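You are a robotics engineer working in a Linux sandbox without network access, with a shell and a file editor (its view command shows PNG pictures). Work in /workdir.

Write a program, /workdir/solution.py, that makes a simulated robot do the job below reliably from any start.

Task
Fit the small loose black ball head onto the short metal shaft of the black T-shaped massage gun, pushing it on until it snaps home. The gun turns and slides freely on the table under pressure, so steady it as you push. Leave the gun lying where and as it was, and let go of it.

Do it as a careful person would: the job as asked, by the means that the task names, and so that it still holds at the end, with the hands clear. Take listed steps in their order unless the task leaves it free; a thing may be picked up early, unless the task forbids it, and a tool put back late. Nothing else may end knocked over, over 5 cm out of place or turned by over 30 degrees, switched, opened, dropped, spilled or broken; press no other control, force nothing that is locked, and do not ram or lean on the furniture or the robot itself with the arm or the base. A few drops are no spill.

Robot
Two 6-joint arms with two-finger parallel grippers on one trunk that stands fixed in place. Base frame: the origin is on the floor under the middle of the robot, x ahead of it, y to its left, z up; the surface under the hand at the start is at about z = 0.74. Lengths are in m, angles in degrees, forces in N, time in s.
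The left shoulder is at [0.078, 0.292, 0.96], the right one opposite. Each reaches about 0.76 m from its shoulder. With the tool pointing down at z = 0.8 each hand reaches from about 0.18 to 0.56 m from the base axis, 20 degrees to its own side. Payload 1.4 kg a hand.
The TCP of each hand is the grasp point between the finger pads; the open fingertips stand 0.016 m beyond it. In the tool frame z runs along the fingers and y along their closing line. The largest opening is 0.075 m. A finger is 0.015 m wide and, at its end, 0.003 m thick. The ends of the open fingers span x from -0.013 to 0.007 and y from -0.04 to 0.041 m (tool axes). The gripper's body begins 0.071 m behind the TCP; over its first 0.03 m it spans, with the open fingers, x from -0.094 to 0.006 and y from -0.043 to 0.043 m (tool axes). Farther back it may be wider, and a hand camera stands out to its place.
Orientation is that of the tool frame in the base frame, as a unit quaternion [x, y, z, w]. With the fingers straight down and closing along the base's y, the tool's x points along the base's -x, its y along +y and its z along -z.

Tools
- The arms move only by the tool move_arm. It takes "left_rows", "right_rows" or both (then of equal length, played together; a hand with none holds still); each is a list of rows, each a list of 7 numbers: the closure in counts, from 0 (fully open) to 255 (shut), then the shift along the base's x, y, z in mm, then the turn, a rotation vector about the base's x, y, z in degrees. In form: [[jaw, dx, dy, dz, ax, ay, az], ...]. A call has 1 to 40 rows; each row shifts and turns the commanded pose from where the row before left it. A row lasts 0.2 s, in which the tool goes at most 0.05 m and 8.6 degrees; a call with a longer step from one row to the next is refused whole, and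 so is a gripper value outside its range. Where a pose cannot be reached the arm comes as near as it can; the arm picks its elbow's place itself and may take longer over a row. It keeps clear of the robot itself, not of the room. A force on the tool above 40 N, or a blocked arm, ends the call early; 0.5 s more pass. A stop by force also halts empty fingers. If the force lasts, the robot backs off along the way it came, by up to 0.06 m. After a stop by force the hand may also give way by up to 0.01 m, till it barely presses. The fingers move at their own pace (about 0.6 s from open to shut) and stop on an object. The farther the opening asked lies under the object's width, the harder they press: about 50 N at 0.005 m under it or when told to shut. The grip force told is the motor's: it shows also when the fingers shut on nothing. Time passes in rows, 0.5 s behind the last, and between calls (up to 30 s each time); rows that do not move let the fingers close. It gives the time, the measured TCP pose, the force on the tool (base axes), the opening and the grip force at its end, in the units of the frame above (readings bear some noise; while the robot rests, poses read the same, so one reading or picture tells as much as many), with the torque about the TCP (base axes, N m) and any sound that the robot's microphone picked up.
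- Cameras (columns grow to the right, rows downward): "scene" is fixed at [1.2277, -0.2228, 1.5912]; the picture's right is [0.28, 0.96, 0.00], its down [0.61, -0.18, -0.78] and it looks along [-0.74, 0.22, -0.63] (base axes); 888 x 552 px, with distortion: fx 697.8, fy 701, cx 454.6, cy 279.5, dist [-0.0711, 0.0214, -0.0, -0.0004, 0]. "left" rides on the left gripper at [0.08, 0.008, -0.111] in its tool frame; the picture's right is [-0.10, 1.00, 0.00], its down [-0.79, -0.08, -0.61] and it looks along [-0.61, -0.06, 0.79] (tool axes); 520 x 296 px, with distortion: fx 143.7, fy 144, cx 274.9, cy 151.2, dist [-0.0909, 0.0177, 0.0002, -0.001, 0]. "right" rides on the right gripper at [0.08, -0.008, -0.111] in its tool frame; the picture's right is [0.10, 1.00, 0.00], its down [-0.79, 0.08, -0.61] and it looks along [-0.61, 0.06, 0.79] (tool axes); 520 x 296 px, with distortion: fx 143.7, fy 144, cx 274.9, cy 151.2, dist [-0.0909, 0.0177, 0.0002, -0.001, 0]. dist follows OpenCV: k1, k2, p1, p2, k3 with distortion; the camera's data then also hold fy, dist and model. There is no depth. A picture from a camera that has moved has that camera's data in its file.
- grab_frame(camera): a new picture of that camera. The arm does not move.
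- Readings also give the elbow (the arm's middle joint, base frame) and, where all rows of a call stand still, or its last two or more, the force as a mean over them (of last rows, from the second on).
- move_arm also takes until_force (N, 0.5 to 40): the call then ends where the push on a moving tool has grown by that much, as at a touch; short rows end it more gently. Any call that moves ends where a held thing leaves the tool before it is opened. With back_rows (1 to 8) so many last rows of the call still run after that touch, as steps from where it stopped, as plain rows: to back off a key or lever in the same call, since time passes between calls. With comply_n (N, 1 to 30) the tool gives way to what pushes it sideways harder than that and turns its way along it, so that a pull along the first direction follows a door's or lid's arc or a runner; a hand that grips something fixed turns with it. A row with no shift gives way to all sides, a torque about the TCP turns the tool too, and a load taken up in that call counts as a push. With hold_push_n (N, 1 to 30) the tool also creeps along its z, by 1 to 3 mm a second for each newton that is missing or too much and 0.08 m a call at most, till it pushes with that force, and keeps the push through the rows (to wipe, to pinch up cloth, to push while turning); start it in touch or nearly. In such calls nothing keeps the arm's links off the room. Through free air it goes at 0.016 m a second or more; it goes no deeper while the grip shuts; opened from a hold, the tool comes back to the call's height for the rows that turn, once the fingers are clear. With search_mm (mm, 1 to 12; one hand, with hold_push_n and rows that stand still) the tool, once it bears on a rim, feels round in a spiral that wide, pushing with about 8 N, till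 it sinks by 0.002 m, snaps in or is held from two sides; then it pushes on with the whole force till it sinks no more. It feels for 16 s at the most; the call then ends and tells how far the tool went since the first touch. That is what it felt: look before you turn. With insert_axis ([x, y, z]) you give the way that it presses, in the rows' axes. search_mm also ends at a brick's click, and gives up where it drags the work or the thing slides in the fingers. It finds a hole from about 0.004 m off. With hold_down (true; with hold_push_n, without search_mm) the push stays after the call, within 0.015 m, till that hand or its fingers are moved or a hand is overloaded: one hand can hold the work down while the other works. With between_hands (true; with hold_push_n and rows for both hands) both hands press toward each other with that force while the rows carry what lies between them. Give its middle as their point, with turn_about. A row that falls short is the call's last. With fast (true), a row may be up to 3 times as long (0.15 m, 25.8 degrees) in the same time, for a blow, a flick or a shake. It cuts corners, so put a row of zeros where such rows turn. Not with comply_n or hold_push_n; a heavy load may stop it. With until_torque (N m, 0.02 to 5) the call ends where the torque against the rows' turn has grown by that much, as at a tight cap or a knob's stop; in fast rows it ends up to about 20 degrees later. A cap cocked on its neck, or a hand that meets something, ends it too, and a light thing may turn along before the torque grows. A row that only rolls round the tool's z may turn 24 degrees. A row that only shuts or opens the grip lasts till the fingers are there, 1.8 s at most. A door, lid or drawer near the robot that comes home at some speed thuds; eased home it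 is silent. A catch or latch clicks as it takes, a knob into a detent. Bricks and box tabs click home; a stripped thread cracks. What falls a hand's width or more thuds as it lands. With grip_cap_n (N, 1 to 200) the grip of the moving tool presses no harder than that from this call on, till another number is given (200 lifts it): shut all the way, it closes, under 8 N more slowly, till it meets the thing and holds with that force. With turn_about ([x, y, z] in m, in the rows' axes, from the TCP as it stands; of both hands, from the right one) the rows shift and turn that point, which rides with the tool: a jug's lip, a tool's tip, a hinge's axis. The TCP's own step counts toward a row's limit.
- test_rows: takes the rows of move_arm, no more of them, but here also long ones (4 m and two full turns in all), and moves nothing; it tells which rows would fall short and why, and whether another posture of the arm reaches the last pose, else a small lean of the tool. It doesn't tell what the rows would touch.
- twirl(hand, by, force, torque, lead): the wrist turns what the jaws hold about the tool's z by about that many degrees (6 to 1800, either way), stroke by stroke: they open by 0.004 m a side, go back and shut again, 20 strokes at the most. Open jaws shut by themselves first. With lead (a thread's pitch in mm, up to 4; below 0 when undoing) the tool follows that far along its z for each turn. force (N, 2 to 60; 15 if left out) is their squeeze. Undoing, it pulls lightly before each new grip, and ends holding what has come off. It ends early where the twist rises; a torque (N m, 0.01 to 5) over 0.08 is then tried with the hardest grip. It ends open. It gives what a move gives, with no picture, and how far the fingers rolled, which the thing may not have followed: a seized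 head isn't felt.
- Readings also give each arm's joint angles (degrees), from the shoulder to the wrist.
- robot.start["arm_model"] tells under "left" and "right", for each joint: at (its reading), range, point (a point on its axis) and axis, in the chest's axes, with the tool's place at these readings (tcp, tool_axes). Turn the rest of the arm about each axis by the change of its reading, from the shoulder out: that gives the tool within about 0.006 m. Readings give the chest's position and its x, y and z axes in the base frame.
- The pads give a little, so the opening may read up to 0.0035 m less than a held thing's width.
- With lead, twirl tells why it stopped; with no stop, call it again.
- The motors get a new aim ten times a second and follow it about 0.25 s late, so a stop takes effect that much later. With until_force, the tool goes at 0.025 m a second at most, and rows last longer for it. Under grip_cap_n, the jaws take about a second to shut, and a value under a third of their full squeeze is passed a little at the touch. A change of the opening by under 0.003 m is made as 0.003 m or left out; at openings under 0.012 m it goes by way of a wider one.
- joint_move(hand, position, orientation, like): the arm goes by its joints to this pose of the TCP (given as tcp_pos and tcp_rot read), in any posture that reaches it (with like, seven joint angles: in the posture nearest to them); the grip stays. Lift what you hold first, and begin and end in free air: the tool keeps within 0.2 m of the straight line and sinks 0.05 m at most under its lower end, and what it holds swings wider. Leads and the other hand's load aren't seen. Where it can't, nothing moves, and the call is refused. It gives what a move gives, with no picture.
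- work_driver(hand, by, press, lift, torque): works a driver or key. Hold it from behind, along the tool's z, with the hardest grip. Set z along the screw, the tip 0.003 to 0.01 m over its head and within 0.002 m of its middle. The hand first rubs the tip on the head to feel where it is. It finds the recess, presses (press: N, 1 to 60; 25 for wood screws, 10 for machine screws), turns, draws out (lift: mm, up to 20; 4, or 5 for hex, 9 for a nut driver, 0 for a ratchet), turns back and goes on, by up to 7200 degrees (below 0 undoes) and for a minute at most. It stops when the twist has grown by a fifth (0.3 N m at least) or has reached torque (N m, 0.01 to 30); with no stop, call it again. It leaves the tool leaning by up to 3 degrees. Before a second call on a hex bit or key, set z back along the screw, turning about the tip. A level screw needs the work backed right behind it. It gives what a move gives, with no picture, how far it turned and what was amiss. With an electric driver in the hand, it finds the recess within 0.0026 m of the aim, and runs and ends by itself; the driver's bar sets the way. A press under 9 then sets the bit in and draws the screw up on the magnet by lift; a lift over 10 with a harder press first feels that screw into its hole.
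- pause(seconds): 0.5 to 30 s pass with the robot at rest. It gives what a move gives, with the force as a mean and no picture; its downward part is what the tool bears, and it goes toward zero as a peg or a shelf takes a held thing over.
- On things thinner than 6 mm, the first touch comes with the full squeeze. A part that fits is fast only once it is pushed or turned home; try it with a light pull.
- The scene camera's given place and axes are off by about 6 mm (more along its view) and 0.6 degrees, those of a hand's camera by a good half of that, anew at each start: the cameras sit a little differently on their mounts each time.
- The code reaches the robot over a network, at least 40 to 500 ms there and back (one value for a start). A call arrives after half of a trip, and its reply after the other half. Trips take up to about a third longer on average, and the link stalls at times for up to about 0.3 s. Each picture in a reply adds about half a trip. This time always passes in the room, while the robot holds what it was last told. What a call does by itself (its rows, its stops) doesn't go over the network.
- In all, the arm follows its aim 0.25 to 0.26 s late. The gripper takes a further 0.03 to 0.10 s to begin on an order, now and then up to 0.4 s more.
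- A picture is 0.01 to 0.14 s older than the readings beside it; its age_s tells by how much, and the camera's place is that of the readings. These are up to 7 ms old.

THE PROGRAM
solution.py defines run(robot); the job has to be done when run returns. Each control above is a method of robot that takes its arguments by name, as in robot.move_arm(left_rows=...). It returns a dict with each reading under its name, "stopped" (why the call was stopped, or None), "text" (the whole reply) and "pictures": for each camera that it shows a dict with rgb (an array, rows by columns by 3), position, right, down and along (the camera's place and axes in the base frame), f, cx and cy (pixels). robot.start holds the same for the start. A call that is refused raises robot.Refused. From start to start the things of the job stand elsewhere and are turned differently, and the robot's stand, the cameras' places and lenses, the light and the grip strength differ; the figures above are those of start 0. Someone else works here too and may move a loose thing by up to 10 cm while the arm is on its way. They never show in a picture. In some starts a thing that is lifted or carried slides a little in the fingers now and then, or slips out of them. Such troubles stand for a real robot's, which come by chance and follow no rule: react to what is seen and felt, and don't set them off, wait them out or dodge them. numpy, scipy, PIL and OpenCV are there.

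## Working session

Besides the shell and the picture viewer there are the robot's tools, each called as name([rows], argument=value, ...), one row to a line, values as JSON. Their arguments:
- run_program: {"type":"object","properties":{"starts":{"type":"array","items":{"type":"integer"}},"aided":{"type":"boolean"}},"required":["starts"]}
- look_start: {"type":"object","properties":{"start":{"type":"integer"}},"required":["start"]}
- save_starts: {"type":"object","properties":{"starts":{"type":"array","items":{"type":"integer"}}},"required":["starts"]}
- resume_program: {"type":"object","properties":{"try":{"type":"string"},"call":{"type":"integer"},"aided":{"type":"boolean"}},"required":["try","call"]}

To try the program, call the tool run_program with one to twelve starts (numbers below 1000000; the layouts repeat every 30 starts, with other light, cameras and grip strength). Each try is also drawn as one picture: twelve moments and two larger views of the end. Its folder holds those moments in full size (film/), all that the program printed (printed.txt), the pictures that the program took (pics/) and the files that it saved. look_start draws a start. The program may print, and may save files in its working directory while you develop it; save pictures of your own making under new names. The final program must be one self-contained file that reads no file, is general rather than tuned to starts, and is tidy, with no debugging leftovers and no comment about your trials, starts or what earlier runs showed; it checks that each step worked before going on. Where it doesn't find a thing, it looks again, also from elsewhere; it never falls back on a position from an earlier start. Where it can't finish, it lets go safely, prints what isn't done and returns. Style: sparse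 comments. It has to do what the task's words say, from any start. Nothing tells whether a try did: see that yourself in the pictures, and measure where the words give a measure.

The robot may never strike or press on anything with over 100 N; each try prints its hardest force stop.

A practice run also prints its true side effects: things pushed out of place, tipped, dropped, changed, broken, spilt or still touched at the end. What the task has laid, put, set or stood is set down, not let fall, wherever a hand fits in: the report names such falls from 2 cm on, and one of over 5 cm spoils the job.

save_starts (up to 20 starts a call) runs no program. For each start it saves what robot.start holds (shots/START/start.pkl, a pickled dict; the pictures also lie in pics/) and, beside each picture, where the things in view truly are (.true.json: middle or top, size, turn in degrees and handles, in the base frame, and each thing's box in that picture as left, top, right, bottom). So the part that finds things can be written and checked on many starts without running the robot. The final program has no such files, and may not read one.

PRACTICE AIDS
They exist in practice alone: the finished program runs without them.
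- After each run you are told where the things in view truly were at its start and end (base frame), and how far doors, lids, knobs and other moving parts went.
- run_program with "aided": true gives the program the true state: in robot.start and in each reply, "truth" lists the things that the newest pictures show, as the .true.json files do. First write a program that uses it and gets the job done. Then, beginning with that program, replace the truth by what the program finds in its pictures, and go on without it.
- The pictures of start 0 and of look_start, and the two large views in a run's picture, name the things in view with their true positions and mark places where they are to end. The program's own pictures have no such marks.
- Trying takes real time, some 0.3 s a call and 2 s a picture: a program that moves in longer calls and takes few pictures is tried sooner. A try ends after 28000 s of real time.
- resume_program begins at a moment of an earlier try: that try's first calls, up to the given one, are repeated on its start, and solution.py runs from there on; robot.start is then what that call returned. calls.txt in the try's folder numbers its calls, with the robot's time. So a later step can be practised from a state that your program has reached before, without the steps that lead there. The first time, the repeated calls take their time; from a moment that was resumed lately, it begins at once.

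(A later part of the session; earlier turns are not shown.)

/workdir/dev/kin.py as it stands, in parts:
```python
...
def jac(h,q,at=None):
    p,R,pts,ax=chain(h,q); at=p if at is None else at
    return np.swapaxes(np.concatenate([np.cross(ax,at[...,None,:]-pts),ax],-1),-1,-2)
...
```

```bash
cd /workdir
python3 - <<'EOF'
import pickle,numpy as np,sys
sys.path.insert(0,'dev')
from kin import *
np.set_printoptions(precision=1,suppress=True,linewidth=200,formatter={'float':lambda v:f'{v:5.1f}'})
L=pickle.load(open('runs/029_start61/log.pkl','rb'))
L=[e for e in L if e[0]=='right']
for a,b in list(zip(L,L[1:]))[:42]:
    print(f'{b[1]:5s}','dqc',(b[2]-a[2])[:5]*1000,'dq',(b[3]-a[3])[:5]*1000,'e',(b[2]-b[3])[:5]*1000)
print(np.linalg.norm(jac('right',L[5][3])[:3],axis=0)*1000)
EOF
```

```text
fine  dqc [  6.9 -13.0   7.9  -8.5  -2.7] dq [  3.9  -0.6   0.2  -5.6  -3.4] e [  4.9   4.6 -11.9   7.7  -3.7]
fine  dqc [  3.8  -0.6   6.8   0.8  -0.9] dq [  6.3  -0.8   8.1  -0.3  -0.5] e [  2.4   4.8 -13.1   8.9  -4.1]
fine  dqc [  3.2  -0.8  -1.8  -0.4   1.6] dq [  3.3   1.1  -1.1   1.3  -0.0] e [  2.3   2.9 -13.8   7.2  -2.4]
fine  dqc [  2.5   1.1  -2.3  -1.7   1.2] dq [  3.2   0.9  -2.1   1.5   0.3] e [  1.6   3.1 -14.0   4.0  -1.5]
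fine  dqc [ -7.1   0.9   0.5  -1.7  -3.0] dq [ -3.3  -2.1  -1.6  -1.8  -2.6] e [ -2.2   6.1 -11.9   4.1  -2.0]
F-3   dqc [ 16.3  -0.6  -0.9  -5.5  47.6] dq [  3.9  -3.2   8.8 -10.5   6.4] e [ 10.3   8.8 -21.7   9.1  39.2]
F-7   dqc [ 21.8  -0.8  -1.3  -7.3  63.4] dq [  4.1   2.9  -3.7  -5.3  10.2] e [ 28.0   5.1 -19.2   7.2  92.4]
F0    dqc [-38.1   1.4   2.2  12.8 -111.0] dq [ -9.0  -0.0  -0.5  10.0 -11.7] e [ -1.1   6.5 -16.5  10.0  -6.9]
F3    dqc [-16.3   0.6   0.9   5.5 -47.6] dq [-14.2  -1.2   2.0   1.9 -52.8] e [ -3.2   8.3 -17.6  13.5  -1.6]
      dqc [ -6.4 -47.7  99.6 -84.5  75.7] dq [-10.0 -39.4 100.2 -79.6  68.1] e [  0.4  -0.0 -18.2   8.6   5.9]
fine  dqc [  3.5   4.0 -15.0  -3.9   5.5] dq [  1.3   0.7  -9.1  -1.5   3.7] e [  2.5   3.3 -24.1   6.3   7.8]
fine  dqc [  4.0   0.7 -10.3  -2.6   4.4] dq [  2.3   0.5 -10.7  -4.5   4.3] e [  4.3   3.5 -23.7   8.2   7.9]
fine  dqc [  3.2   0.5  -0.7   2.5   2.1] dq [  2.7   0.2  -2.7   0.4  -0.4] e [  4.8   3.8 -21.7  10.4  10.4]
fine  dqc [  5.6   0.2   3.0   1.0   1.1] dq [  7.5  -1.1  -0.4   0.7   0.0] e [  2.8   5.1 -18.3  10.7  11.4]
fine  dqc [  3.8  -1.1   2.2  -0.6   0.3] dq [  1.2   1.3  -0.5   4.0   4.6] e [  5.5   2.7 -15.6   6.1   7.1]
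fine  dqc [  0.3   1.3   3.6  -6.9  -3.4] dq [  1.3  -1.1   0.6  -3.6  -0.7] e [  4.6   5.1 -12.6   2.9   4.5]
fine  dqc [  3.9  -1.1   1.7  -2.2  -0.0] dq [  2.8  -0.4   0.7  -0.1  -0.3] e [  5.7   4.4 -11.7   0.7   4.8]
fine  dqc [  3.9  -0.4   1.2  -3.8  -0.3] dq [  4.4   0.6  -0.9  -0.6   0.0] e [  5.2   3.4  -9.5  -2.5   4.4]
F-3   dqc [ 16.4  -0.6  -0.9  -5.3  46.6] dq [  1.9  -1.8   8.1  -9.8   3.6] e [ 19.7   4.6 -18.5   1.9  47.4]
F-7   dqc [ 21.9  -0.8  -1.3  -7.1  62.2] dq [  7.8  -0.1  -1.4 -11.4   7.0] e [ 33.8   3.9 -18.4   6.3 102.6]
F0    dqc [-38.2   1.4   2.2  12.4 -108.8] dq [ -4.3   0.4  -0.9   3.9  -6.6] e [ -0.2   4.9 -15.3  14.8   0.3]
F3    dqc [-16.4   0.6   0.9   5.3 -46.6] dq [-14.7  -0.1   7.9   6.5 -39.1] e [ -1.8   5.6 -22.3  13.6  -7.2]
      dqc [-16.2 -35.6  76.6 -64.4  60.5] dq [-16.1 -26.7  71.0 -61.7  44.8] e [ -2.0  -3.4 -16.8  10.9   8.4]
fine  dqc [  4.9   7.4 -18.3   7.1  11.2] dq [  2.5  -0.2  -1.1  -0.7   9.6] e [  0.4   4.2 -34.0  18.7  10.0]
fine  dqc [  2.6  -0.2 -15.0   5.8   8.8] dq [  0.7   2.3 -37.5  21.9  12.3] e [  2.2   1.7 -11.5   2.6   6.5]
fine  dqc [  8.4   2.3  13.0 -15.6  -7.9] dq [  8.5  -1.9   4.3  -9.8  -2.3] e [  2.1   5.9  -2.8  -3.2   0.9]
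fine  dqc [  5.6  -1.9  11.3  -7.7  -5.4] dq [  3.1  -0.8  20.0 -15.3  -0.2] e [  4.6   4.8 -11.5   4.3  -4.3]
fine  dqc [  3.3  -0.8  -1.9  -1.6   1.3] dq [  3.8   0.1   0.9  -0.2  -2.2] e [  4.1   3.9 -14.3   2.9  -0.8]
fine  dqc [ -1.6   0.1  -2.3  -0.8   0.1] dq [ -0.9   0.8  -0.1  -6.0   0.6] e [  3.4   3.2 -16.6   8.1  -1.3]
fine  dqc [ -1.9   0.8  -4.1   5.7   3.1] dq [  0.1  -0.1   0.3   0.7  -0.4] e [  1.4   4.1 -20.9  13.2   2.1]
fine  dqc [ -1.9  -0.1  -4.1   5.7   3.1] dq [  0.4   0.2  -0.9   4.1   0.7] e [ -0.9   3.8 -24.2  14.8   4.6]
fine  dqc [ -2.4   0.2  -4.9   3.4   2.4] dq [ -2.7   0.7  -9.2   6.4  -0.2] e [ -0.6   3.3 -19.8  11.8   7.1]
fine  dqc [  3.9   0.7   1.9  -1.3   0.0] dq [  1.5  -0.9   1.6  -2.0  -0.0] e [  1.8   4.9 -19.5  12.4   7.2]
fine  dqc [  3.9  -0.9   1.9  -1.4   0.0] dq [  2.1  -0.8   4.2  -1.4   0.4] e [  3.6   4.8 -21.8  12.4   6.8]
fine  dqc [  3.3  -0.8  -1.7  -0.7   1.5] dq [  2.2  -0.3  -0.7  -0.5   3.1] e [  4.7   4.3 -22.8  12.2   5.1]
F-3   dqc [ 16.4  -0.6  -0.9  -5.0  45.6] dq [  2.9   0.6  -0.1   0.4   2.5] e [ 18.3   3.1 -23.6   6.8  48.2]
F-7   dqc [ 21.9  -0.7  -1.2  -6.7  60.8] dq [  6.3   1.1  -2.0  -9.5   6.1] e [ 33.9   1.2 -22.8   9.6 102.9]
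F0    dqc [-38.4   1.3   2.1  11.7 -106.4] dq [ -5.4  -0.2   1.4   3.1  -6.9] e [  0.9   2.7 -22.0  18.1   3.5]
F3    dqc [-16.4   0.6   0.9   5.0 -45.6] dq [-14.7  -1.4   1.9  11.4 -38.5] e [ -0.8   4.6 -23.0  11.7  -3.7]
      dqc [-11.8 -36.4  89.8 -82.2  57.0] dq [-11.3 -25.1  76.2 -74.1  44.0] e [ -1.3  -6.7  -9.3   3.6   9.3]
fine  dqc [  1.8  10.7 -17.6   8.4  11.2] dq [  0.6   1.1  -1.0   0.3   9.7] e [ -0.2   2.9 -26.0  11.6  10.8]
fine  dqc [  2.5   1.1 -14.5   5.8   9.2] dq [  0.6   0.8 -17.3   6.9  11.2] e [  1.7   3.2 -23.2  10.5   8.8]
[450.8 465.0 353.7 225.2 172.0  44.0]
```

```bash
cd /workdir; ls; ls dev; ls runs; wc -l dev/*.py
```

```text
dev
pics
runs
shots
solution.py
start0
__pycache__
balls.png
crop.py
ex1.py
fitgun.py
guns.png
kin.py
kin0.py
logs.py
ls.py
m0.png
m1.png
m2.png
m3.png
overlay.py
plan0.py
sheet.py
v.png
vis0.py
xp.py
003_start22
004_start26
005_start3
006_start3
007_start3
008_start3
009_start1
010_start1
011_start1
012_start10
012_start17
013_start1
014_start1
015_start1
016_start1
017_start1
018_start1
018_start31
018_start61
018_start91
019_start1
019_start31
020_start1
021_start1
022_start61
023_start61
024_start61
025_start31
025_start61
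025_start91
026_start31
027_start61
028_start61
029_start61
   18 dev/crop.py
   63 dev/ex1.py
   46 dev/fitgun.py
   50 dev/kin.py
   24 dev/kin0.py
    8 dev/logs.py
   15 dev/ls.py
   21 dev/overlay.py
   64 dev/plan0.py
   12 dev/sheet.py
   54 dev/vis0.py
   78 dev/xp.py
  453 total
```

```bash
cd /workdir; cat dev/kin.py; cat dev/xp.py
```

```text
import numpy as np
from scipy.spatial.transform import Rotation as Ro
UP=np.array([0,0,1.])
def unit(v): return v/np.linalg.norm(v,axis=-1,keepdims=True)
def dot(a,b): return (a*b).sum(-1)
BASE={'left':np.array([.06,.3,.96]),'right':np.array([.06,-.3,.96])}
L0,L1,L2,L3=.02,.264,.2523,.074
WR=np.array([-.044,0,-.1663])
E2,E3=np.radians([175.03,13.76])
LO=np.radians([-140,-88,0,-88,-88,-118]); HI=np.radians([140,118,161,88,88,118])
def ik(h,p,R):
    p=np.asarray(p,float); W=p+R@WR-BASE[h]
    a=np.arctan2(W[...,1],W[...,0]); o=np.zeros_like(a)
    rad=np.stack([np.cos(a),np.sin(a),o],-1); n=np.stack([-np.sin(a),np.cos(a),o],-1)
    z=R[...,2]; side=np.arcsin(np.clip(dot(z,n),-1,1)); e3=np.arctan2(z[...,2],dot(z,rad))
    e3=np.where(e3>np.pi/2,e3-2*np.pi,e3)
    u=np.cos(e3)[...,None]*rad+np.sin(e3)[...,None]*UP
    x0=np.cross(n,u); y0=np.cross(z,x0)
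    roll=np.arctan2(dot(R[...,0],y0),dot(R[...,0],x0))
    r=dot(W,rad)-L0-L3*np.cos(e3); hh=W[...,2]-L3*np.sin(e3); d=np.hypot(r,hh)
    with np.errstate(invalid='ignore'):
        bend=np.arccos((d*d-L1*L1-L2*L2)/(2*L1*L2))
    e1=np.arctan2(hh,r)+np.arctan2(L2*np.sin(bend),L1+L2*np.cos(bend))
    return np.stack([a,np.pi/2-e1,bend,e1-bend-E3-e3,side,roll],-1)
def chain(h,q):
    a,q2,q3,q4,side,roll=np.moveaxis(np.asarray(q)[...,None],-2,0)
    rad=np.cos(a)*[1,0,0]+np.sin(a)*[0,1,0]; n=np.cross(UP,rad)
    e1=np.pi/2-q2; e2=e1-q3; e3=e2-q4-E3
    d=lambda e:np.cos(e)*rad+np.sin(e)*UP
    S=BASE[h]+L0*rad; E=S+L1*d(e1); P=E+L2*d(e2); u=d(e3); W=P+L3*u
    z=np.cos(side)*u+np.sin(side)*n; x0=np.cross(n,u); y0=np.cross(z,x0)
    x=np.cos(roll)*x0+np.sin(roll)*y0
    R=np.stack([x,np.cross(z,x),z],-1); p=W-R@WR
    pts=np.stack([BASE[h]+0*S,S,E,P,W,W],-2); axes=np.stack([UP+0*S,n,n,n,-x0,z],-2)
    return p,R,pts,axes
def fk(h,q): return chain(h,q)[:2]
def jac(h,q,at=None):
    p,R,pts,ax=chain(h,q); at=p if at is None else at
    return np.swapaxes(np.concatenate([np.cross(ax,at[...,None,:]-pts),ax],-1),-1,-2)
if __name__=='__main__':
    import pickle
    np.set_printoptions(precision=3,suppress=True)
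    d=pickle.load(open('shots/3/start.pkl','rb'))
    for h in BASE:
        p=np.array(d[h+'_tcp_pos']);R=Ro.from_quat(d[h+'_tcp_rot']).as_matrix()
        q=ik(h,p,R); print(np.degrees(q),d['arm_model'][h]['at'],fk(h,q)[0]-p)
    q=np.array([.3,.5,1.5,.4,.3,-.7]); p,R=fk(h,q); print(ik(h,p,R)); J=jac(h,q)
    for i in range(6):
        p2,R2=fk(h,q+np.eye(6)[i]*1e-6); print(np.r_[p2-p,Ro.from_matrix(R2@R.T).as_rotvec()]/1e-6-J[:,i])
    print(np.degrees(ik('right',[0.6186, -0.1504, 1.1045],Ro.from_quat([0.0, 0.642, 0.005, 0.767]).as_matrix())),[20.9, 20.3, 0.0, 107.5, -48.6, 110.2, -3.4])
import numpy as np
from scipy.spatial.transform import Rotation as Ro
from kin import *
import pickle
np.set_printoptions(precision=1,suppress=True,linewidth=200)
DOWN=Ro.from_quat([0,1,0,0])
def rz(a): return Ro.from_euler('z',a,degrees=True)
def rv(v): return Ro.from_rotvec(v,degrees=True)
BP=np.array([.003,.018,.002,.005,.004,.004]);BM=np.array([-.003,-.009,-.014,-.005,-.004,-.004])
K=np.array([80,80,80,10,10,10.])
class X:
    def __init__(s,robot):
        s.robot=robot; s.log=[]; s.r=robot.start
        s.cmd={h:s.pose(h) for h in('left','right')}; s.jaw={h:(0 if s.r[h+'_finger_gap']>.07 else 255) for h in s.cmd}
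    def restore(s,run):
        import glob
        L=pickle.load(open(glob.glob(f'/workdir/runs/{run}*/log.pkl')[0],'rb'))
        for h in s.cmd:
            c=[e for e in L if e[0]==h]
            if c:
                e=min(c[::-1],key=lambda e:round(abs(e[3]-s.q(h)).sum(),3)); s.cmd[h]=s.P(h,e[2])
    def pose(s,h): return np.array(s.r[h+'_tcp_pos']), Ro.from_quat(s.r[h+'_tcp_rot'])
    def thing(s,n): return [t for t in s.r['truth'] if t['name']==n][0]
    def ball(s): return np.array(s.thing('ball head')['centre'])
    def gun(s):
        g=s.thing('massage gun'); R=rz(g['yaw'])*rv([0,-g['tilt'] if g['tilt']>4 else 0,0]); return np.array(g['centre'])+R.apply([.046,.047,.001]),R
    def rel(s):
        t,R=s.gun(); return R.inv().apply(s.ball()-t)*1000
    def go(s,step=.025,ang=6,tail=1,tag='',kw={},**tg):
        n=1
        for h,(p,R) in tg.items():
            p0,R0=s.cmd[h]; n=max(n,np.ceil(np.linalg.norm(p-p0)/step),np.ceil(np.degrees((R*R0.inv()).magnitude())/ang))
        n=int(n); a={}
        for h,(p,R) in tg.items():
            p0,R0=s.cmd[h]; a[h+'_rows']=[[s.jaw[h],*((p-p0)*1000/n),*((R*R0.inv()).as_rotvec(degrees=True)/n)]]*n+[[s.jaw[h],0,0,0,0,0,0]]*tail
            s.cmd[h]=(np.array(p),R)
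        s.r=s.robot.move_arm(**a,**kw); s.say(tag,tg)
        for h in tg:
            if any(k.startswith(h+' hand out of reach') for k in s.r) or 'blocked' in str(s.r['stopped']): s.cmd[h]=s.pose(h)
        for h in tg: s.log.append((h,tag,s.qc(h),s.q(h),np.r_[s.r.get(h+'_mean force',s.r[h+'_wrist_force']),s.r[h+'_ft_torque']]))
        pickle.dump(s.log,open('log.pkl','wb'))
    def q(s,h):
        a=s.r[h+'_joint angles']; sg=-1 if h=='left' else 1
        q=np.radians([sg*a[0],a[1],a[3]-13.72,a[4],-sg*(a[5]-90),sg*a[6]])
        p,R=s.pose(h); p0,R0=fk(h,q); J=jac(h,q)
        W=np.r_[[1/3e-5]*3,[1/6e-4]*3]; e=np.r_[p-p0,Ro.from_matrix(R.as_matrix()@R0.T).as_rotvec()]
        return q+np.linalg.lstsq(np.vstack([J*W[:,None],np.eye(6)/5e-4]),np.r_[e*W,np.zeros(6)],rcond=None)[0]
    def qc(s,h): p,R=s.cmd[h]; return ik(h,p,R.as_matrix())
    def P(s,h,q): p,R=fk(h,q); return p,Ro.from_matrix(R)
    def servo(s,h,p,R,n=4,tag='servo',tol=.0008,**k):
        for i in range(n):
            q=s.q(h); e=s.qc(h)-q; p0,R0=s.pose(h); J=jac(h,q)
            if np.linalg.norm(p0-p)<tol: break
            if np.linalg.norm(p0-p)>.008: d=ik(h,p,R.as_matrix())-q
            else:
                w=np.array([1,.5,.5,1,1,.3]); d=w*(np.linalg.pinv(J[:3]*w)@(p-p0))
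            lever=np.linalg.norm(J[:3],axis=0)
            en=np.where(d>0,np.maximum(BP,np.minimum(e,BP+.02)),np.minimum(BM,np.maximum(e,BM-.02)))
            qc=np.where(abs(d)*np.maximum(lever,.1)>.0003,q+d+en,q+e)
            s.go(**{h:s.P(h,qc)},tag=tag,**k)
    def fine(s,h,p,n=5,tol=.0007,tag='fine',gain=.85):
        for i in range(n):
            q=s.q(h); p0,R0=s.pose(h)
            if np.linalg.norm(p0-p)<tol: break
            w=np.array([1,0,1,1,1,.2]); d=w*(np.linalg.pinv(jac(h,q)[:3]*w)@(p-p0))
            qc=s.qc(h)+d*gain; qc[1]=q[1]+.004
            s.go(**{h:s.P(h,qc)},tag=tag,tail=0,step=.004)
    def say(s,tag,hs):
        o=f"{s.r['clock']:6.1f} {tag}"
        for h in hs:
            p,R=s.pose(h); pc,Rc=s.cmd[h]
            o+=f" {h[0]}: p{p*1000} e{(p-pc)*1000} r{(R*Rc.inv()).as_rotvec(degrees=True)} F{np.array(s.r.get(h+'_mean force',s.r[h+'_wrist_force']))} g{s.r[h+'_finger_gap']*1000:.1f}"
        extra={k:v for k,v in s.r.items() if not k.startswith(('left_tcp','right_tcp','chest')) and not k.endswith(('_force','mean force','_torque','_gap','joint angles','_elbow',"tool's z of")) and k not in('text','clock','truth','pictures') and v}
        print(o,extra or '',[l for l in s.r['text'].split('\n') if l.split(':')[0] not in s.r] or '')
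    def by(s,h,d,**k): s.go(**{h:(s.cmd[h][0]+np.array(d)/1000,s.cmd[h][1])},**k)
    def grip(s,h,j,**k): s.jaw[h]=j; s.go(**{h:s.cmd[h]},tail=0,tag='grip',**k)
    def look(s,*cams):
        for c in cams: s.r['truth']=s.robot.grab_frame(camera=c)['truth']
```

```bash
cd /workdir; cat dev/ex1.py; cat dev/plan0.py; cat solution.py
```

```text
from xp import *
from plan0 import *
import sys
OUT=sys.stdout; sys.stdout=open('log.txt','w',buffering=1)
def tell(*a): print(*a); print(*a,file=OUT)
def setup(x,H=(90,-10,10),B=(180,-25,0)):
    t,G=x.gun()
    Rh=G*Ro.from_matrix(orient(*H)[0]); ph=t+G.apply([-.06,-.04,0])-Rh.apply([0,0,.006])
    Rb=G*Ro.from_matrix(orient(*B)[0])
    return ph,Rh,Rb
def pick(x,R):
    for k in range(3):
        x.look('scene','right'); ball=x.ball(); p=ball-R.apply([-.002,0,.003])
        x.go(right=(p+[0,0,.05],R),tail=6); x.look('right')
        if np.linalg.norm(x.ball()-ball)<.002: break
    x.servo('right',p+[0,0,.002],R,n=1,tol=.002); x.fine('right',p,n=2,tol=.0015)
    x.grip('right',255); x.look('right'); tell('ball in tool',x.pose('right')[1].inv().apply(x.ball()-x.pose('right')[0])*1000,x.thing('ball head')['yaw'],x.thing('ball head')['tilt'])
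    x.by('right',[0,0,40])
def hold(x,**k):
    p0,R0,_=setup(x,**k)
    for i in range(4):
        ph,Rh,Rb=setup(x,**k); x.go(left=(ph+[0,0,.04],Rh),tail=10); x.look('left')
        if np.linalg.norm(setup(x,**k)[0]-ph)<.002: break
    x.servo('left',ph,Rh,n=2,tol=.002); x.grip('left',255); x.look('left')
    if np.linalg.norm(p0-ph)>.01:
        x.go(left=(p0+[0,0,.01],R0)); x.servo('left',p0,R0,n=2); x.look('left')
def align(x,Rb):
    t,G=x.gun(); x.go(right=(t+G.apply([.06,0,0])+[0,0,.025],Rb)); x.look('right')
    x.servo('right',x.pose('right')[0]+G.apply(np.array([40,0,0])-x.rel())/1000,Rb,n=2)
    for i in range(30):
        t,G=x.gun(); r=x.rel(); off=np.hypot(*r[1:])
        if off<.9 and r[0]<28.7: break
        gx=min(max(r[0]-3,30),35) if off>.9 else max(r[0]-2,27.5)
        x.fine('right',x.pose('right')[0]+G.apply(np.array([gx,0,0])-r)/1000,n=1,tol=0); print('rel',x.rel())
    tell('aligned',x.rel(),x.thing('ball head')['yaw'],x.thing('ball head')['tilt'],x.thing('massage gun')['yaw'],x.thing('massage gun')['tilt'])
def push(x,fs=(3,7,12,17,22,26),ff=(.5,.7)):
    t,G=x.gun(); ax=G.apply([1,0,0]); at=t+ax*.028
    q0={h:x.qc(h) for h in x.cmd}
    d={h:sg*jac(h,x.q(h),at)[:3].T@ax/K for h,sg in(('left',1),('right',-1))}
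    dn=jac('left',x.q('left'))[:3].T@[0,0,-1]/K
    o=''
    for f in fs:
        x.go(tag=f'F{f}',tail=2,step=.004,left=x.P('left',q0['left']+d['left']*f*ff[0]+dn*f*ff[1]),right=x.P('right',q0['right']+d['right']*f)); o+=f' {f}:{x.rel()}'
        if x.rel()[0]<24: print(x.r['text']); break
    tell(o); x.look('left','right')
    x.go(tag='unload',step=.01,left=x.P('left',q0['left']+d['left']*8*ff[0]+dn*8*ff[1]),right=x.P('right',q0['right']+d['right']*3))
    x.go(tag='unload',step=.01,left=x.P('left',q0['left']),right=x.P('right',q0['right']+d['right']*1)); x.grip('right',100); x.by('right',[0,0,0],tail=3); tell('let go',x.rel())
def put(x,p,R):
    x.go(right=(p+[0,0,.03],R)); x.look('right')
    x.servo('right',x.pose('right')[0]+p-x.ball(),R,n=2,tol=.002); x.fine('right',x.pose('right')[0]+p-x.ball()-[0,0,.001],n=2)
    x.grip('right',0); x.by('right',[0,0,50])

def pull(x,fs):
    t,G=x.gun(); ax=G.apply([1,0,0]); at=t+ax*.028
    x.go(tag='relax',right=x.pose('right'),left=x.pose('left'),step=.01)
    q0={h:x.qc(h) for h in x.cmd}
    d={h:sg*jac(h,x.q(h),at)[:3].T@ax/K for h,sg in(('left',-1),('right',1))}
    dn=jac('left',x.q('left'))[:3].T@[0,0,-1]/K
    o='pull'
    for f in fs:
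        x.go(tag=f'P{f}',tail=2,step=.004,left=x.P('left',q0['left']+d['left']*f*.5+dn*f*.7),right=x.P('right',q0['right']+d['right']*f)); o+=f" {f}:{x.rel()}{np.array(x.r.get('right_mean force',x.r['right_wrist_force']))@ax:.1f}"
        if x.rel()[0]>34: break
    tell(o)
import sys; sys.path.insert(0,'/workdir/dev')
from kin import *
import itertools
TABLE=.74
def hand_spheres(h,g):
    S=[]
    for s in(1,-1):
        S+=[(-.003,s*(g+.002),.010,.007),(-.004,s*(g+.004),-.004,.010),(-.008,s*(g+.009),-.022,.014),(-.010,s*(g+.012),-.04,.016),(-.036,s*(g+.010),-.04,.014)]
        S+=[(x,s*(g+.016),-.062,.018) for x in(-.012,-.045,-.078)]
        S+=[(x,s*.022,-.084,.026) for x in(-.02,-.07)]
    c=.008 if h=='left' else -.008
    S+=[(-.044,0,-.12,.034),(-.044,0,-.166,.04),(.01,0,-.114,.013),(.04,0,-.116,.013),(.062,c,-.118,.013),(.087,c,-.12,.02)]
    return np.array(S)
def spheres(h,q,g):
    p,R,pts,ax=chain(h,q); H=hand_spheres(h,g)
    C=[p[...,None,:]+H[:,:3]@np.swapaxes(R,-1,-2)]; r=list(H[:,3])
    S,E,P,W=(pts[...,i,:] for i in(1,2,3,4))
    for c,rr in [(W+.065*ax[...,4,:],.042),(P,.048),((P+W)/2+.03*ax[...,4,:],.04)]+[(E+(P-E)*f+.02*UP,.045) for f in(0,.25,.5,.75)]+[(S+(E-S)*f,.045) for f in(.3,.55,.8)]:
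        C.append(c[...,None,:]); r.append(rr)
    return np.concatenate(C,-2),np.array(r)
def cyl_dist(P,a,b,r):
    a=np.array(a);b=np.array(b);L=np.linalg.norm(b-a);u=(b-a)/L; s=(P-a)@u
    dr=np.linalg.norm(P-a-s[...,None]*u,axis=-1)-r; ds=abs(s-L/2)-L/2
    return np.minimum(np.maximum(dr,ds),0)+np.hypot(np.maximum(dr,0),np.maximum(ds,0))
BAR=([-.105,0,0],[0,0,0],.021); HAN=([-.06,0,0],[-.06,-.115,0],.018)
DN=np.diag([-1.,1,-1])
def orient(head,lean,side,twist=0):
    # head: direction of tool x (camera side); lean>0: top leans toward camera side
    e=np.stack(np.broadcast_arrays(head+180,side,-np.array(lean),twist),-1).astype(float)
    return (Ro.from_euler('ZXY',e[...,:3],degrees=True)*Ro.from_euler('z',e[...,3:],degrees=True)).as_matrix()@DN
def margin(q): return np.nan_to_num(np.min(np.minimum(q-LO,HI-q)-np.radians([0,0,12,0,10,0]),-1),nan=-1)
def options(h,t,G,role):
    if role=='hold':
        A=np.array([(x,y,hd,l,s) for x,y,hd in[(-.092,0,0),(-.06,-.04,90),(-.06,-.06,90),(-.06,-.085,90),(-.06,-.07,270),(-.06,-.09,270),(-.097,0,180)] for l in range(-25,46,5) for s in range(-20,21,10)])
        R=orient(A[:,2],A[:,3],A[:,4]); p=np.c_[A[:,:2],0*A[:,0]]-R[:,:,2]*.006; g=.03
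    else:
        A=np.array([(.016,0,hd,l,s,tw) for hd in(180,0) for l in range(-30,46,5) for s in range(-40,41,10) for tw in(-15,0,15)])
        R=orient(A[:,2],A[:,3],A[:,4],A[:,5]); p=np.c_[A[:,:2],0*A[:,0]]-R@[-.002,0,.005]; g=.014
    p=p@G.T+t; R=G@R; q=ik(h,p,R); ok=margin(q)>np.radians(6)
    A,p,R,q=A[ok],p[ok],R[ok],q[ok]
    C,r=spheres(h,q,g); Cg=(C-t)@G
    tab=C[...,2]-r-TABLE; tip=np.zeros(len(r),bool); tip[[0,1,10,11]]=True
    gd=np.minimum(cyl_dist(Cg,*BAR),cyl_dist(Cg,*HAN))-r
    ok=(tab[:,tip].min(1)>.001)&(tab[:,~tip].min(1)>.008)&(gd.min(1)>.002)
    return A[ok],p[ok],R[ok],q[ok],C[ok],r
def pairs(t,G,H,B):
    a=options(H,t,G,'hold'); b=options(B,t,G,'ball')
    if not len(a[0]) or not len(b[0]): return a,b,np.zeros((len(a[0]),len(b[0])))
    from scipy.spatial.distance import cdist
    Cb=b[4].reshape(-1,3)
    D=np.array([((cdist(c,Cb)-a[5][:,None]).min(0).reshape(len(b[0]),-1)-b[5]).min(1) for c in a[4]])
    return a,b,D
if __name__=='__main__':
    import json
    for s in range(30):
        g=[x for x in json.load(open(f'shots/{s}/pics/000_scene.true.json'))['things'] if x['name']=='massage gun'][0]
        G=Ro.from_euler('z',g['yaw'],degrees=True).as_matrix(); t=np.array(g['centre'])+G@[.046,.047,.001]
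        o=f"{s:2d} {np.round(t[:2],2)} {g['yaw']:5.0f} "
        for H,B in(('left','right'),('right','left')):
            a,b,D=pairs(t,G,H,B); o+=f' | hold {H[0]} {len(a[0]):3d} {len(b[0]):3d}:'
            for nm,ha in(('bar',a[0][:,1]==0),('han',a[0][:,1]<0)):
                for nb,hb in(('T',b[0][:,2]==180),('A',b[0][:,2]==0)):
                    d=D[np.ix_(ha,hb)]; o+=f' {nm}{nb} '+(f'{d.max()*1000:4.0f}' if d.size and d.max()>0 else '   -')
        print(o)
import sys,os; sys.path.insert(0,'/workdir/dev')
from ex1 import *
def run(robot):
    x=X(robot); x.restore('025_start61'); x.look('scene','right'); R0=x.pose('right')[1]; t,G=x.gun(); ax=G.apply([1,0,0])
    for a in(22,19,16,13,10):
        p,R=x.pose('right'); b=x.ball(); Rn=rv(G.apply([-a*.8,-a*.6,0]))*R0; x.go(right=(t+G.apply([.034,0,.001])+Rn.apply(R.inv().apply(p-b)),Rn))
        for i in range(24):
            t,G=x.gun(); r=x.rel()-[0,0,.5]; off=np.hypot(*r[1:])
            if off<1.3 and r[0]<28.7: break
            gx=min(max(r[0]-3,31),35) if off>1.3 else max(r[0]-2,27.5)
            x.fine('right',x.pose('right')[0]+G.apply(np.array([gx,0,0])-r)/1000,n=1,tol=0); print('rel',x.rel())
        q0=x.qc('right'); d=jac('right',x.q('right'),t+ax*.028)[:3].T@ax/K; o=f"{a} {i}"
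        for f in(-3,-7,0,3):
            x.go(tag=f'F{f}',right=x.P('right',q0+d*f),step=.006); o+=f" {x.rel()}{x.thing('ball head')['tilt']}"
        tell(o)
        if x.rel()[0]<31.5: break
```

```bash
cd /workdir; cat dev/vis0.py; cat dev/fitgun.py; cat dev/sheet.py; ls shots/0 shots/0/pics; cat shots/0/pics/*scene.true.json | head -c 3000
```

```text
import numpy as np, cv2
from scipy.spatial.transform import Rotation as Ro
from scipy.ndimage import map_coordinates

def unit(v): return v/np.linalg.norm(v,axis=-1,keepdims=True)
class Cam:
    def __init__(s,p):
        s.rgb=np.asarray(p['rgb']); s.g=s.rgb.astype(np.float32).mean(2)
        s.t=np.array(p['position'],float)
        M=np.array([p['right'],p['down'],p['along']],float).T
        u,_,v=np.linalg.svd(M); s.R=u@v
        s.f=np.array([p['f'],p.get('fy',p['f'])]); s.c=np.array([p['cx'],p['cy']]); s.d=np.array(p.get('dist',[0]*5),float)
    def pix(s,P):
        x=P[...,0]/P[...,2]; y=P[...,1]/P[...,2]; r=x*x+y*y; k1,k2,p1,p2,k3=s.d
        return np.stack([x*k+2*p1*x*y+p2*(r+2*x*x), y*k+p1*(r+2*y*y)+2*p2*x*y],-1)*s.f+s.c
    def proj(s,P): return s.pix((P-s.t)@s.R)

def hits(e,P,cyl):
    a,b,r=cyl; L=np.linalg.norm(b-a); u=(b-a)/L
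    d=P-e; o=e-a
    dp=d-np.outer(d@u,u); op=o-(o@u)*u
    A=(dp*dp).sum(1); B=dp@op; C=op@op-r*r
    D=B*B-A*C; sq=np.sqrt(np.maximum(D,0))
    t0=(-B-sq)/A; t1=(-B+sq)/A
    du=d@u; du=np.where(abs(du)<1e-9,1e-9,du)
    s0=-(o@u)/du; s1=(L-o@u)/du
    return (D>0)&(np.maximum(t0,np.minimum(s0,s1))<np.minimum(t1,np.maximum(s0,s1)))

def outline(e,cyl,n=24,m=40):
    a,b,r=cyl; L=np.linalg.norm(b-a); u=(b-a)/L
    o=e-a; op=o-(o@u)*u; D=np.linalg.norm(op); v=op/D; w=np.cross(u,v)
    c=min(r/D,1); sn=np.sqrt(1-c*c); P=[];N=[]
    for sg in(1,-1):
        nn=c*v+sg*sn*w
        P.append(a+np.outer((np.arange(n)+.5)/n*L,u)+r*nn); N.append(np.tile(nn,(n,1)))
    th=(np.arange(m)+.5)/m*2*np.pi; rad=np.outer(np.cos(th),v)+np.outer(np.sin(th),w); tan=np.cross(u,rad)
    for cen,out in((a,-u),(b,u)):
        p=cen+r*rad; nn=unit(np.cross(tan,p-e)); nn*=np.sign((nn*(p-(a+b)/2)).sum(1))[:,None]
        P.append(p);N.append(nn)
    return np.vstack(P),np.vstack(N)

def edges(cam,uv,n,reach):
    k=np.arange(-reach-3,reach+3.01,.25)
    q=uv[:,None]+n[:,None]*k[None,:,None]
    pr=map_coordinates(cam.g,[q[...,1],q[...,0]],order=1,mode='nearest')
    gr=pr[:,8:]-pr[:,:-8]; kk=k[4:-4]
    gr[:,:8]=0; gr[:,-8:]=0
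    i=gr.argmax(1)+4; ar=np.arange(len(uv))
    lo=pr[ar,np.clip(i-8,0,len(k)-1)]; hi=pr[ar,np.clip(i+8,0,len(k)-1)]
    win=pr[ar[:,None],np.clip(i[:,None]+np.arange(-8,9),0,len(k)-1)]
    fr=np.clip((win-lo[:,None])/np.maximum(hi-lo,1)[:,None],-.2,1.2)
    off=k[i]+2-np.trapezoid(fr,dx=.25,axis=1)
    return off,lo,hi
import sys; sys.path.insert(0,'dev')
from vis0 import *
import pickle,json
from scipy.optimize import least_squares
# shape: Lb,Rb,xh,Lh,Rh,ang,bias
def cyls(sh):
    Lb,Rb,xh,Lh,Rh,ang=sh[:6]
    d=np.array([np.sin(ang),-np.cos(ang),0]); o=np.array([-xh,0,0])
    return [(np.array([-Lb,0,0.]),np.zeros(3),Rb),(o+d*0.015,o+d*Lh,Rh)]
def RT(p): return Ro.from_euler('xyz',[p[3],0,p[2]]).as_matrix(), np.array([p[0],p[1],p[4]])
def pts(cam,p,sh):
    R,t=RT(p); e=(cam.t-t)@R; cs=cyls(sh)
    o=[outline(e,c) for c in cs]; P=np.vstack([x[0] for x in o]);N=np.vstack([x[1] for x in o])
    return P,N,e,cs,R,t
sh=np.array([.105,.021,.06,.115,.018,0,0]); data=[]
for s in range(30):
    d=pickle.load(open(f'shots/{s}/start.pkl','rb')); cam=Cam(d['pictures']['scene'])
    g=[x for x in json.load(open(f'shots/{s}/pics/000_scene.true.json'))['things'] if x['name']=='massage gun'][0]
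    y=np.radians(g['yaw']); c=np.array(g['centre'])+Ro.from_euler('z',y).apply([.046,.047,0])
    p=np.array([c[0],c[1],y,0.02,0.761])
    l,tp,r,b=g['box']
    data.append([cam,p,g])
def obs(cam,p,sh,reach):
    P,N,e,cs,R,t=pts(cam,p,sh)
    ok=~np.any([hits(e,P+N*k,c) for c in cs for k in(.0004,.004)],0)
    uv=cam.proj(P@R.T+t); n=unit(cam.proj((P+N*1e-3)@R.T+t)-uv)
    off,lo,hi=edges(cam,uv,n,reach); ok&=(hi>1.6*lo)
    return ok,uv+n*off[:,None],n
def res(cam,p,sh,o):
    P,N,e,cs,R,t=pts(cam,p,sh); ok,q,n=o
    return (((cam.proj(P@R.T+t)-q)*n).sum(1))[ok]
out=[]
for D in data:
    cam,p,g=D; s2=sh.copy()
    for reach in(14,10,6,4,3):
        o=obs(cam,p,s2,reach)
        f=lambda x:res(cam,np.r_[x,p[3:]],s2,o)
        p[:3]=least_squares(f,p[:3],loss='soft_l1',x_scale=[.001,.001,.01]).x
    for reach in(4,3,2,2):
        o=obs(cam,p,s2,reach)
        f=lambda x:res(cam,np.r_[x[:3],p[3:]],x[3:],o)
        r=least_squares(f,np.r_[p[:3],s2[:6]],loss='cauchy',f_scale=.3,x_scale=[.001,.001,.01]+[.001]*5+[.01]); p[:3]=r.x[:3]; s2=r.x[3:]
    R,t=RT(p); cc=(np.array(g['centre'])-t)@R
    print(np.round(s2[:5]*1000,1),np.round(np.degrees(s2[5]),1),'rms',np.round(np.median(abs(r.fun)),2),len(r.fun),'dyaw',np.round((np.degrees(p[2])-g['yaw']+180)%360-180,1),np.round(cc*1000))
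    out.append(np.r_[s2,cc])
print(np.median(out,0))
import sys,cv2,numpy as np,glob,os
# sheet.py run [cols] [scale] names...
d=glob.glob(f'/workdir/runs/{sys.argv[1]}*')[0]+'/pics/'; cols=int(sys.argv[2]); sc=float(sys.argv[3])
names=sys.argv[4:] or ['']
fs=[f for n in names for f in sorted(glob.glob(d+f'*{n}*.png' if not n[:1].isdigit() else d+f'{n}*.png'))]
ims=[]
for f in fs:
    im=cv2.imread(f); im=cv2.resize(im,(int(520*sc),int(296*sc)),interpolation=cv2.INTER_AREA if im.shape[1]>520*sc else cv2.INTER_CUBIC)
    im=np.clip((im/255.)**.75*290,0,255).astype(np.uint8)
    cv2.putText(im,os.path.basename(f)[:-4],(3,16),0,.55,(0,0,255),2); ims.append(im)
while len(ims)%cols: ims.append(ims[0]*0)
cv2.imwrite('/workdir/dev/v.png',np.vstack([np.hstack(ims[i:i+cols]) for i in range(0,len(ims),cols)]))
shots/0:
pics
start.pkl

shots/0/pics:
000_left.json
000_left.png
000_left.true.json
000_right.json
000_right.png
000_right.true.json
000_scene.json
000_scene.png
000_scene.true.json
{"time_s": 0.0, "things": [{"name": "massage gun", "centre": [0.517, 0.164, 0.76], "size": [0.118, 0.136, 0.042], "yaw": 27.0, "tilt": 1, "foot_top_z": [0.737, 0.782], "box": [523, 324, 614, 394]}, {"name": "ball head", "centre": [0.47, -0.11, 0.755], "size": [0.03, 0.03, 0.03], "yaw": -90.0, "tilt": 0, "foot_top_z": [0.74, 0.77], "box": [387, 375, 405, 394]}, {"name": "mate cup", "centre": [0.658, -0.267, 0.788], "size": [0.088, 0.088, 0.097], "yaw": -90.0, "tilt": 0, "foot_top_z": [0.74, 0.837], "box": [270, 442, 345, 533]}, {"name": "phone", "centre": [0.747, -0.12, 0.79], "size": [0.078, 0.165, 0.01], "yaw": -130.0, "tilt": 34, "foot_top_z": [0.74, 0.84], "box": [381, 489, 479, 560]}, {"name": "flask cup", "centre": [0.658, -0.365, 0.972], "size": [0.073, 0.071, 0.066], "yaw": -70.0, "tilt":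 0, "foot_top_z": [0.939, 1.005], "box": [165, 379, 243, 464]}]}
```

View /workdir/start0/pics/000_scene.png

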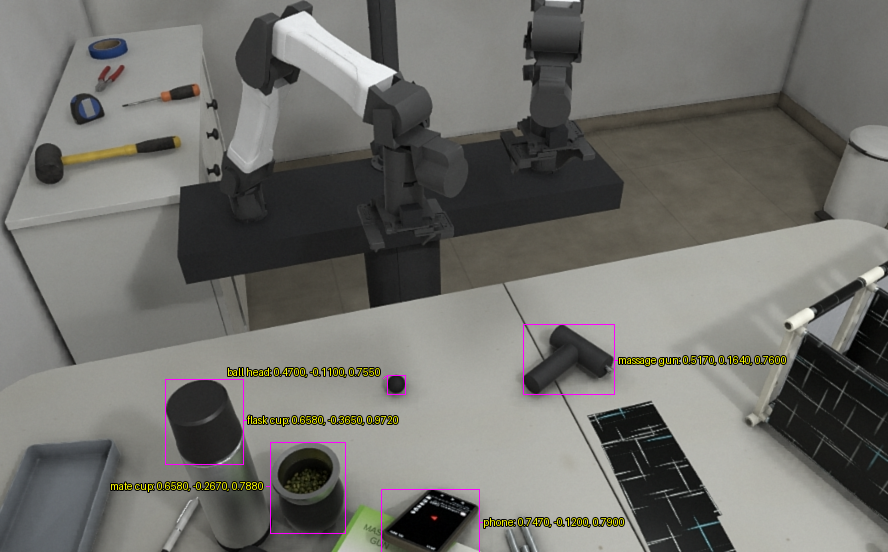

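```bash
cd /workdir; ls runs/025_start61 runs/025_start61/pics | head -80; python3 dev/sheet.py 025_start61 3 1.1
```

```text
runs/025_start61:
calls.txt
film
film.png
log.pkl
log.txt
pics
printed.txt
solution.py

runs/025_start61/pics:
000_left.json
000_left.png
000_right.json
000_right.png
000_scene.json
000_scene.png
002_right.json
002_right.png
005_left.json
005_left.png
009_left.json
009_left.png
010_scene.json
010_scene.png
011_right.json
011_right.png
014_right.json
014_right.png
017_right.json
017_right.png
021_right.json
021_right.png
066_left.json
066_left.png
067_right.json
067_right.png
```

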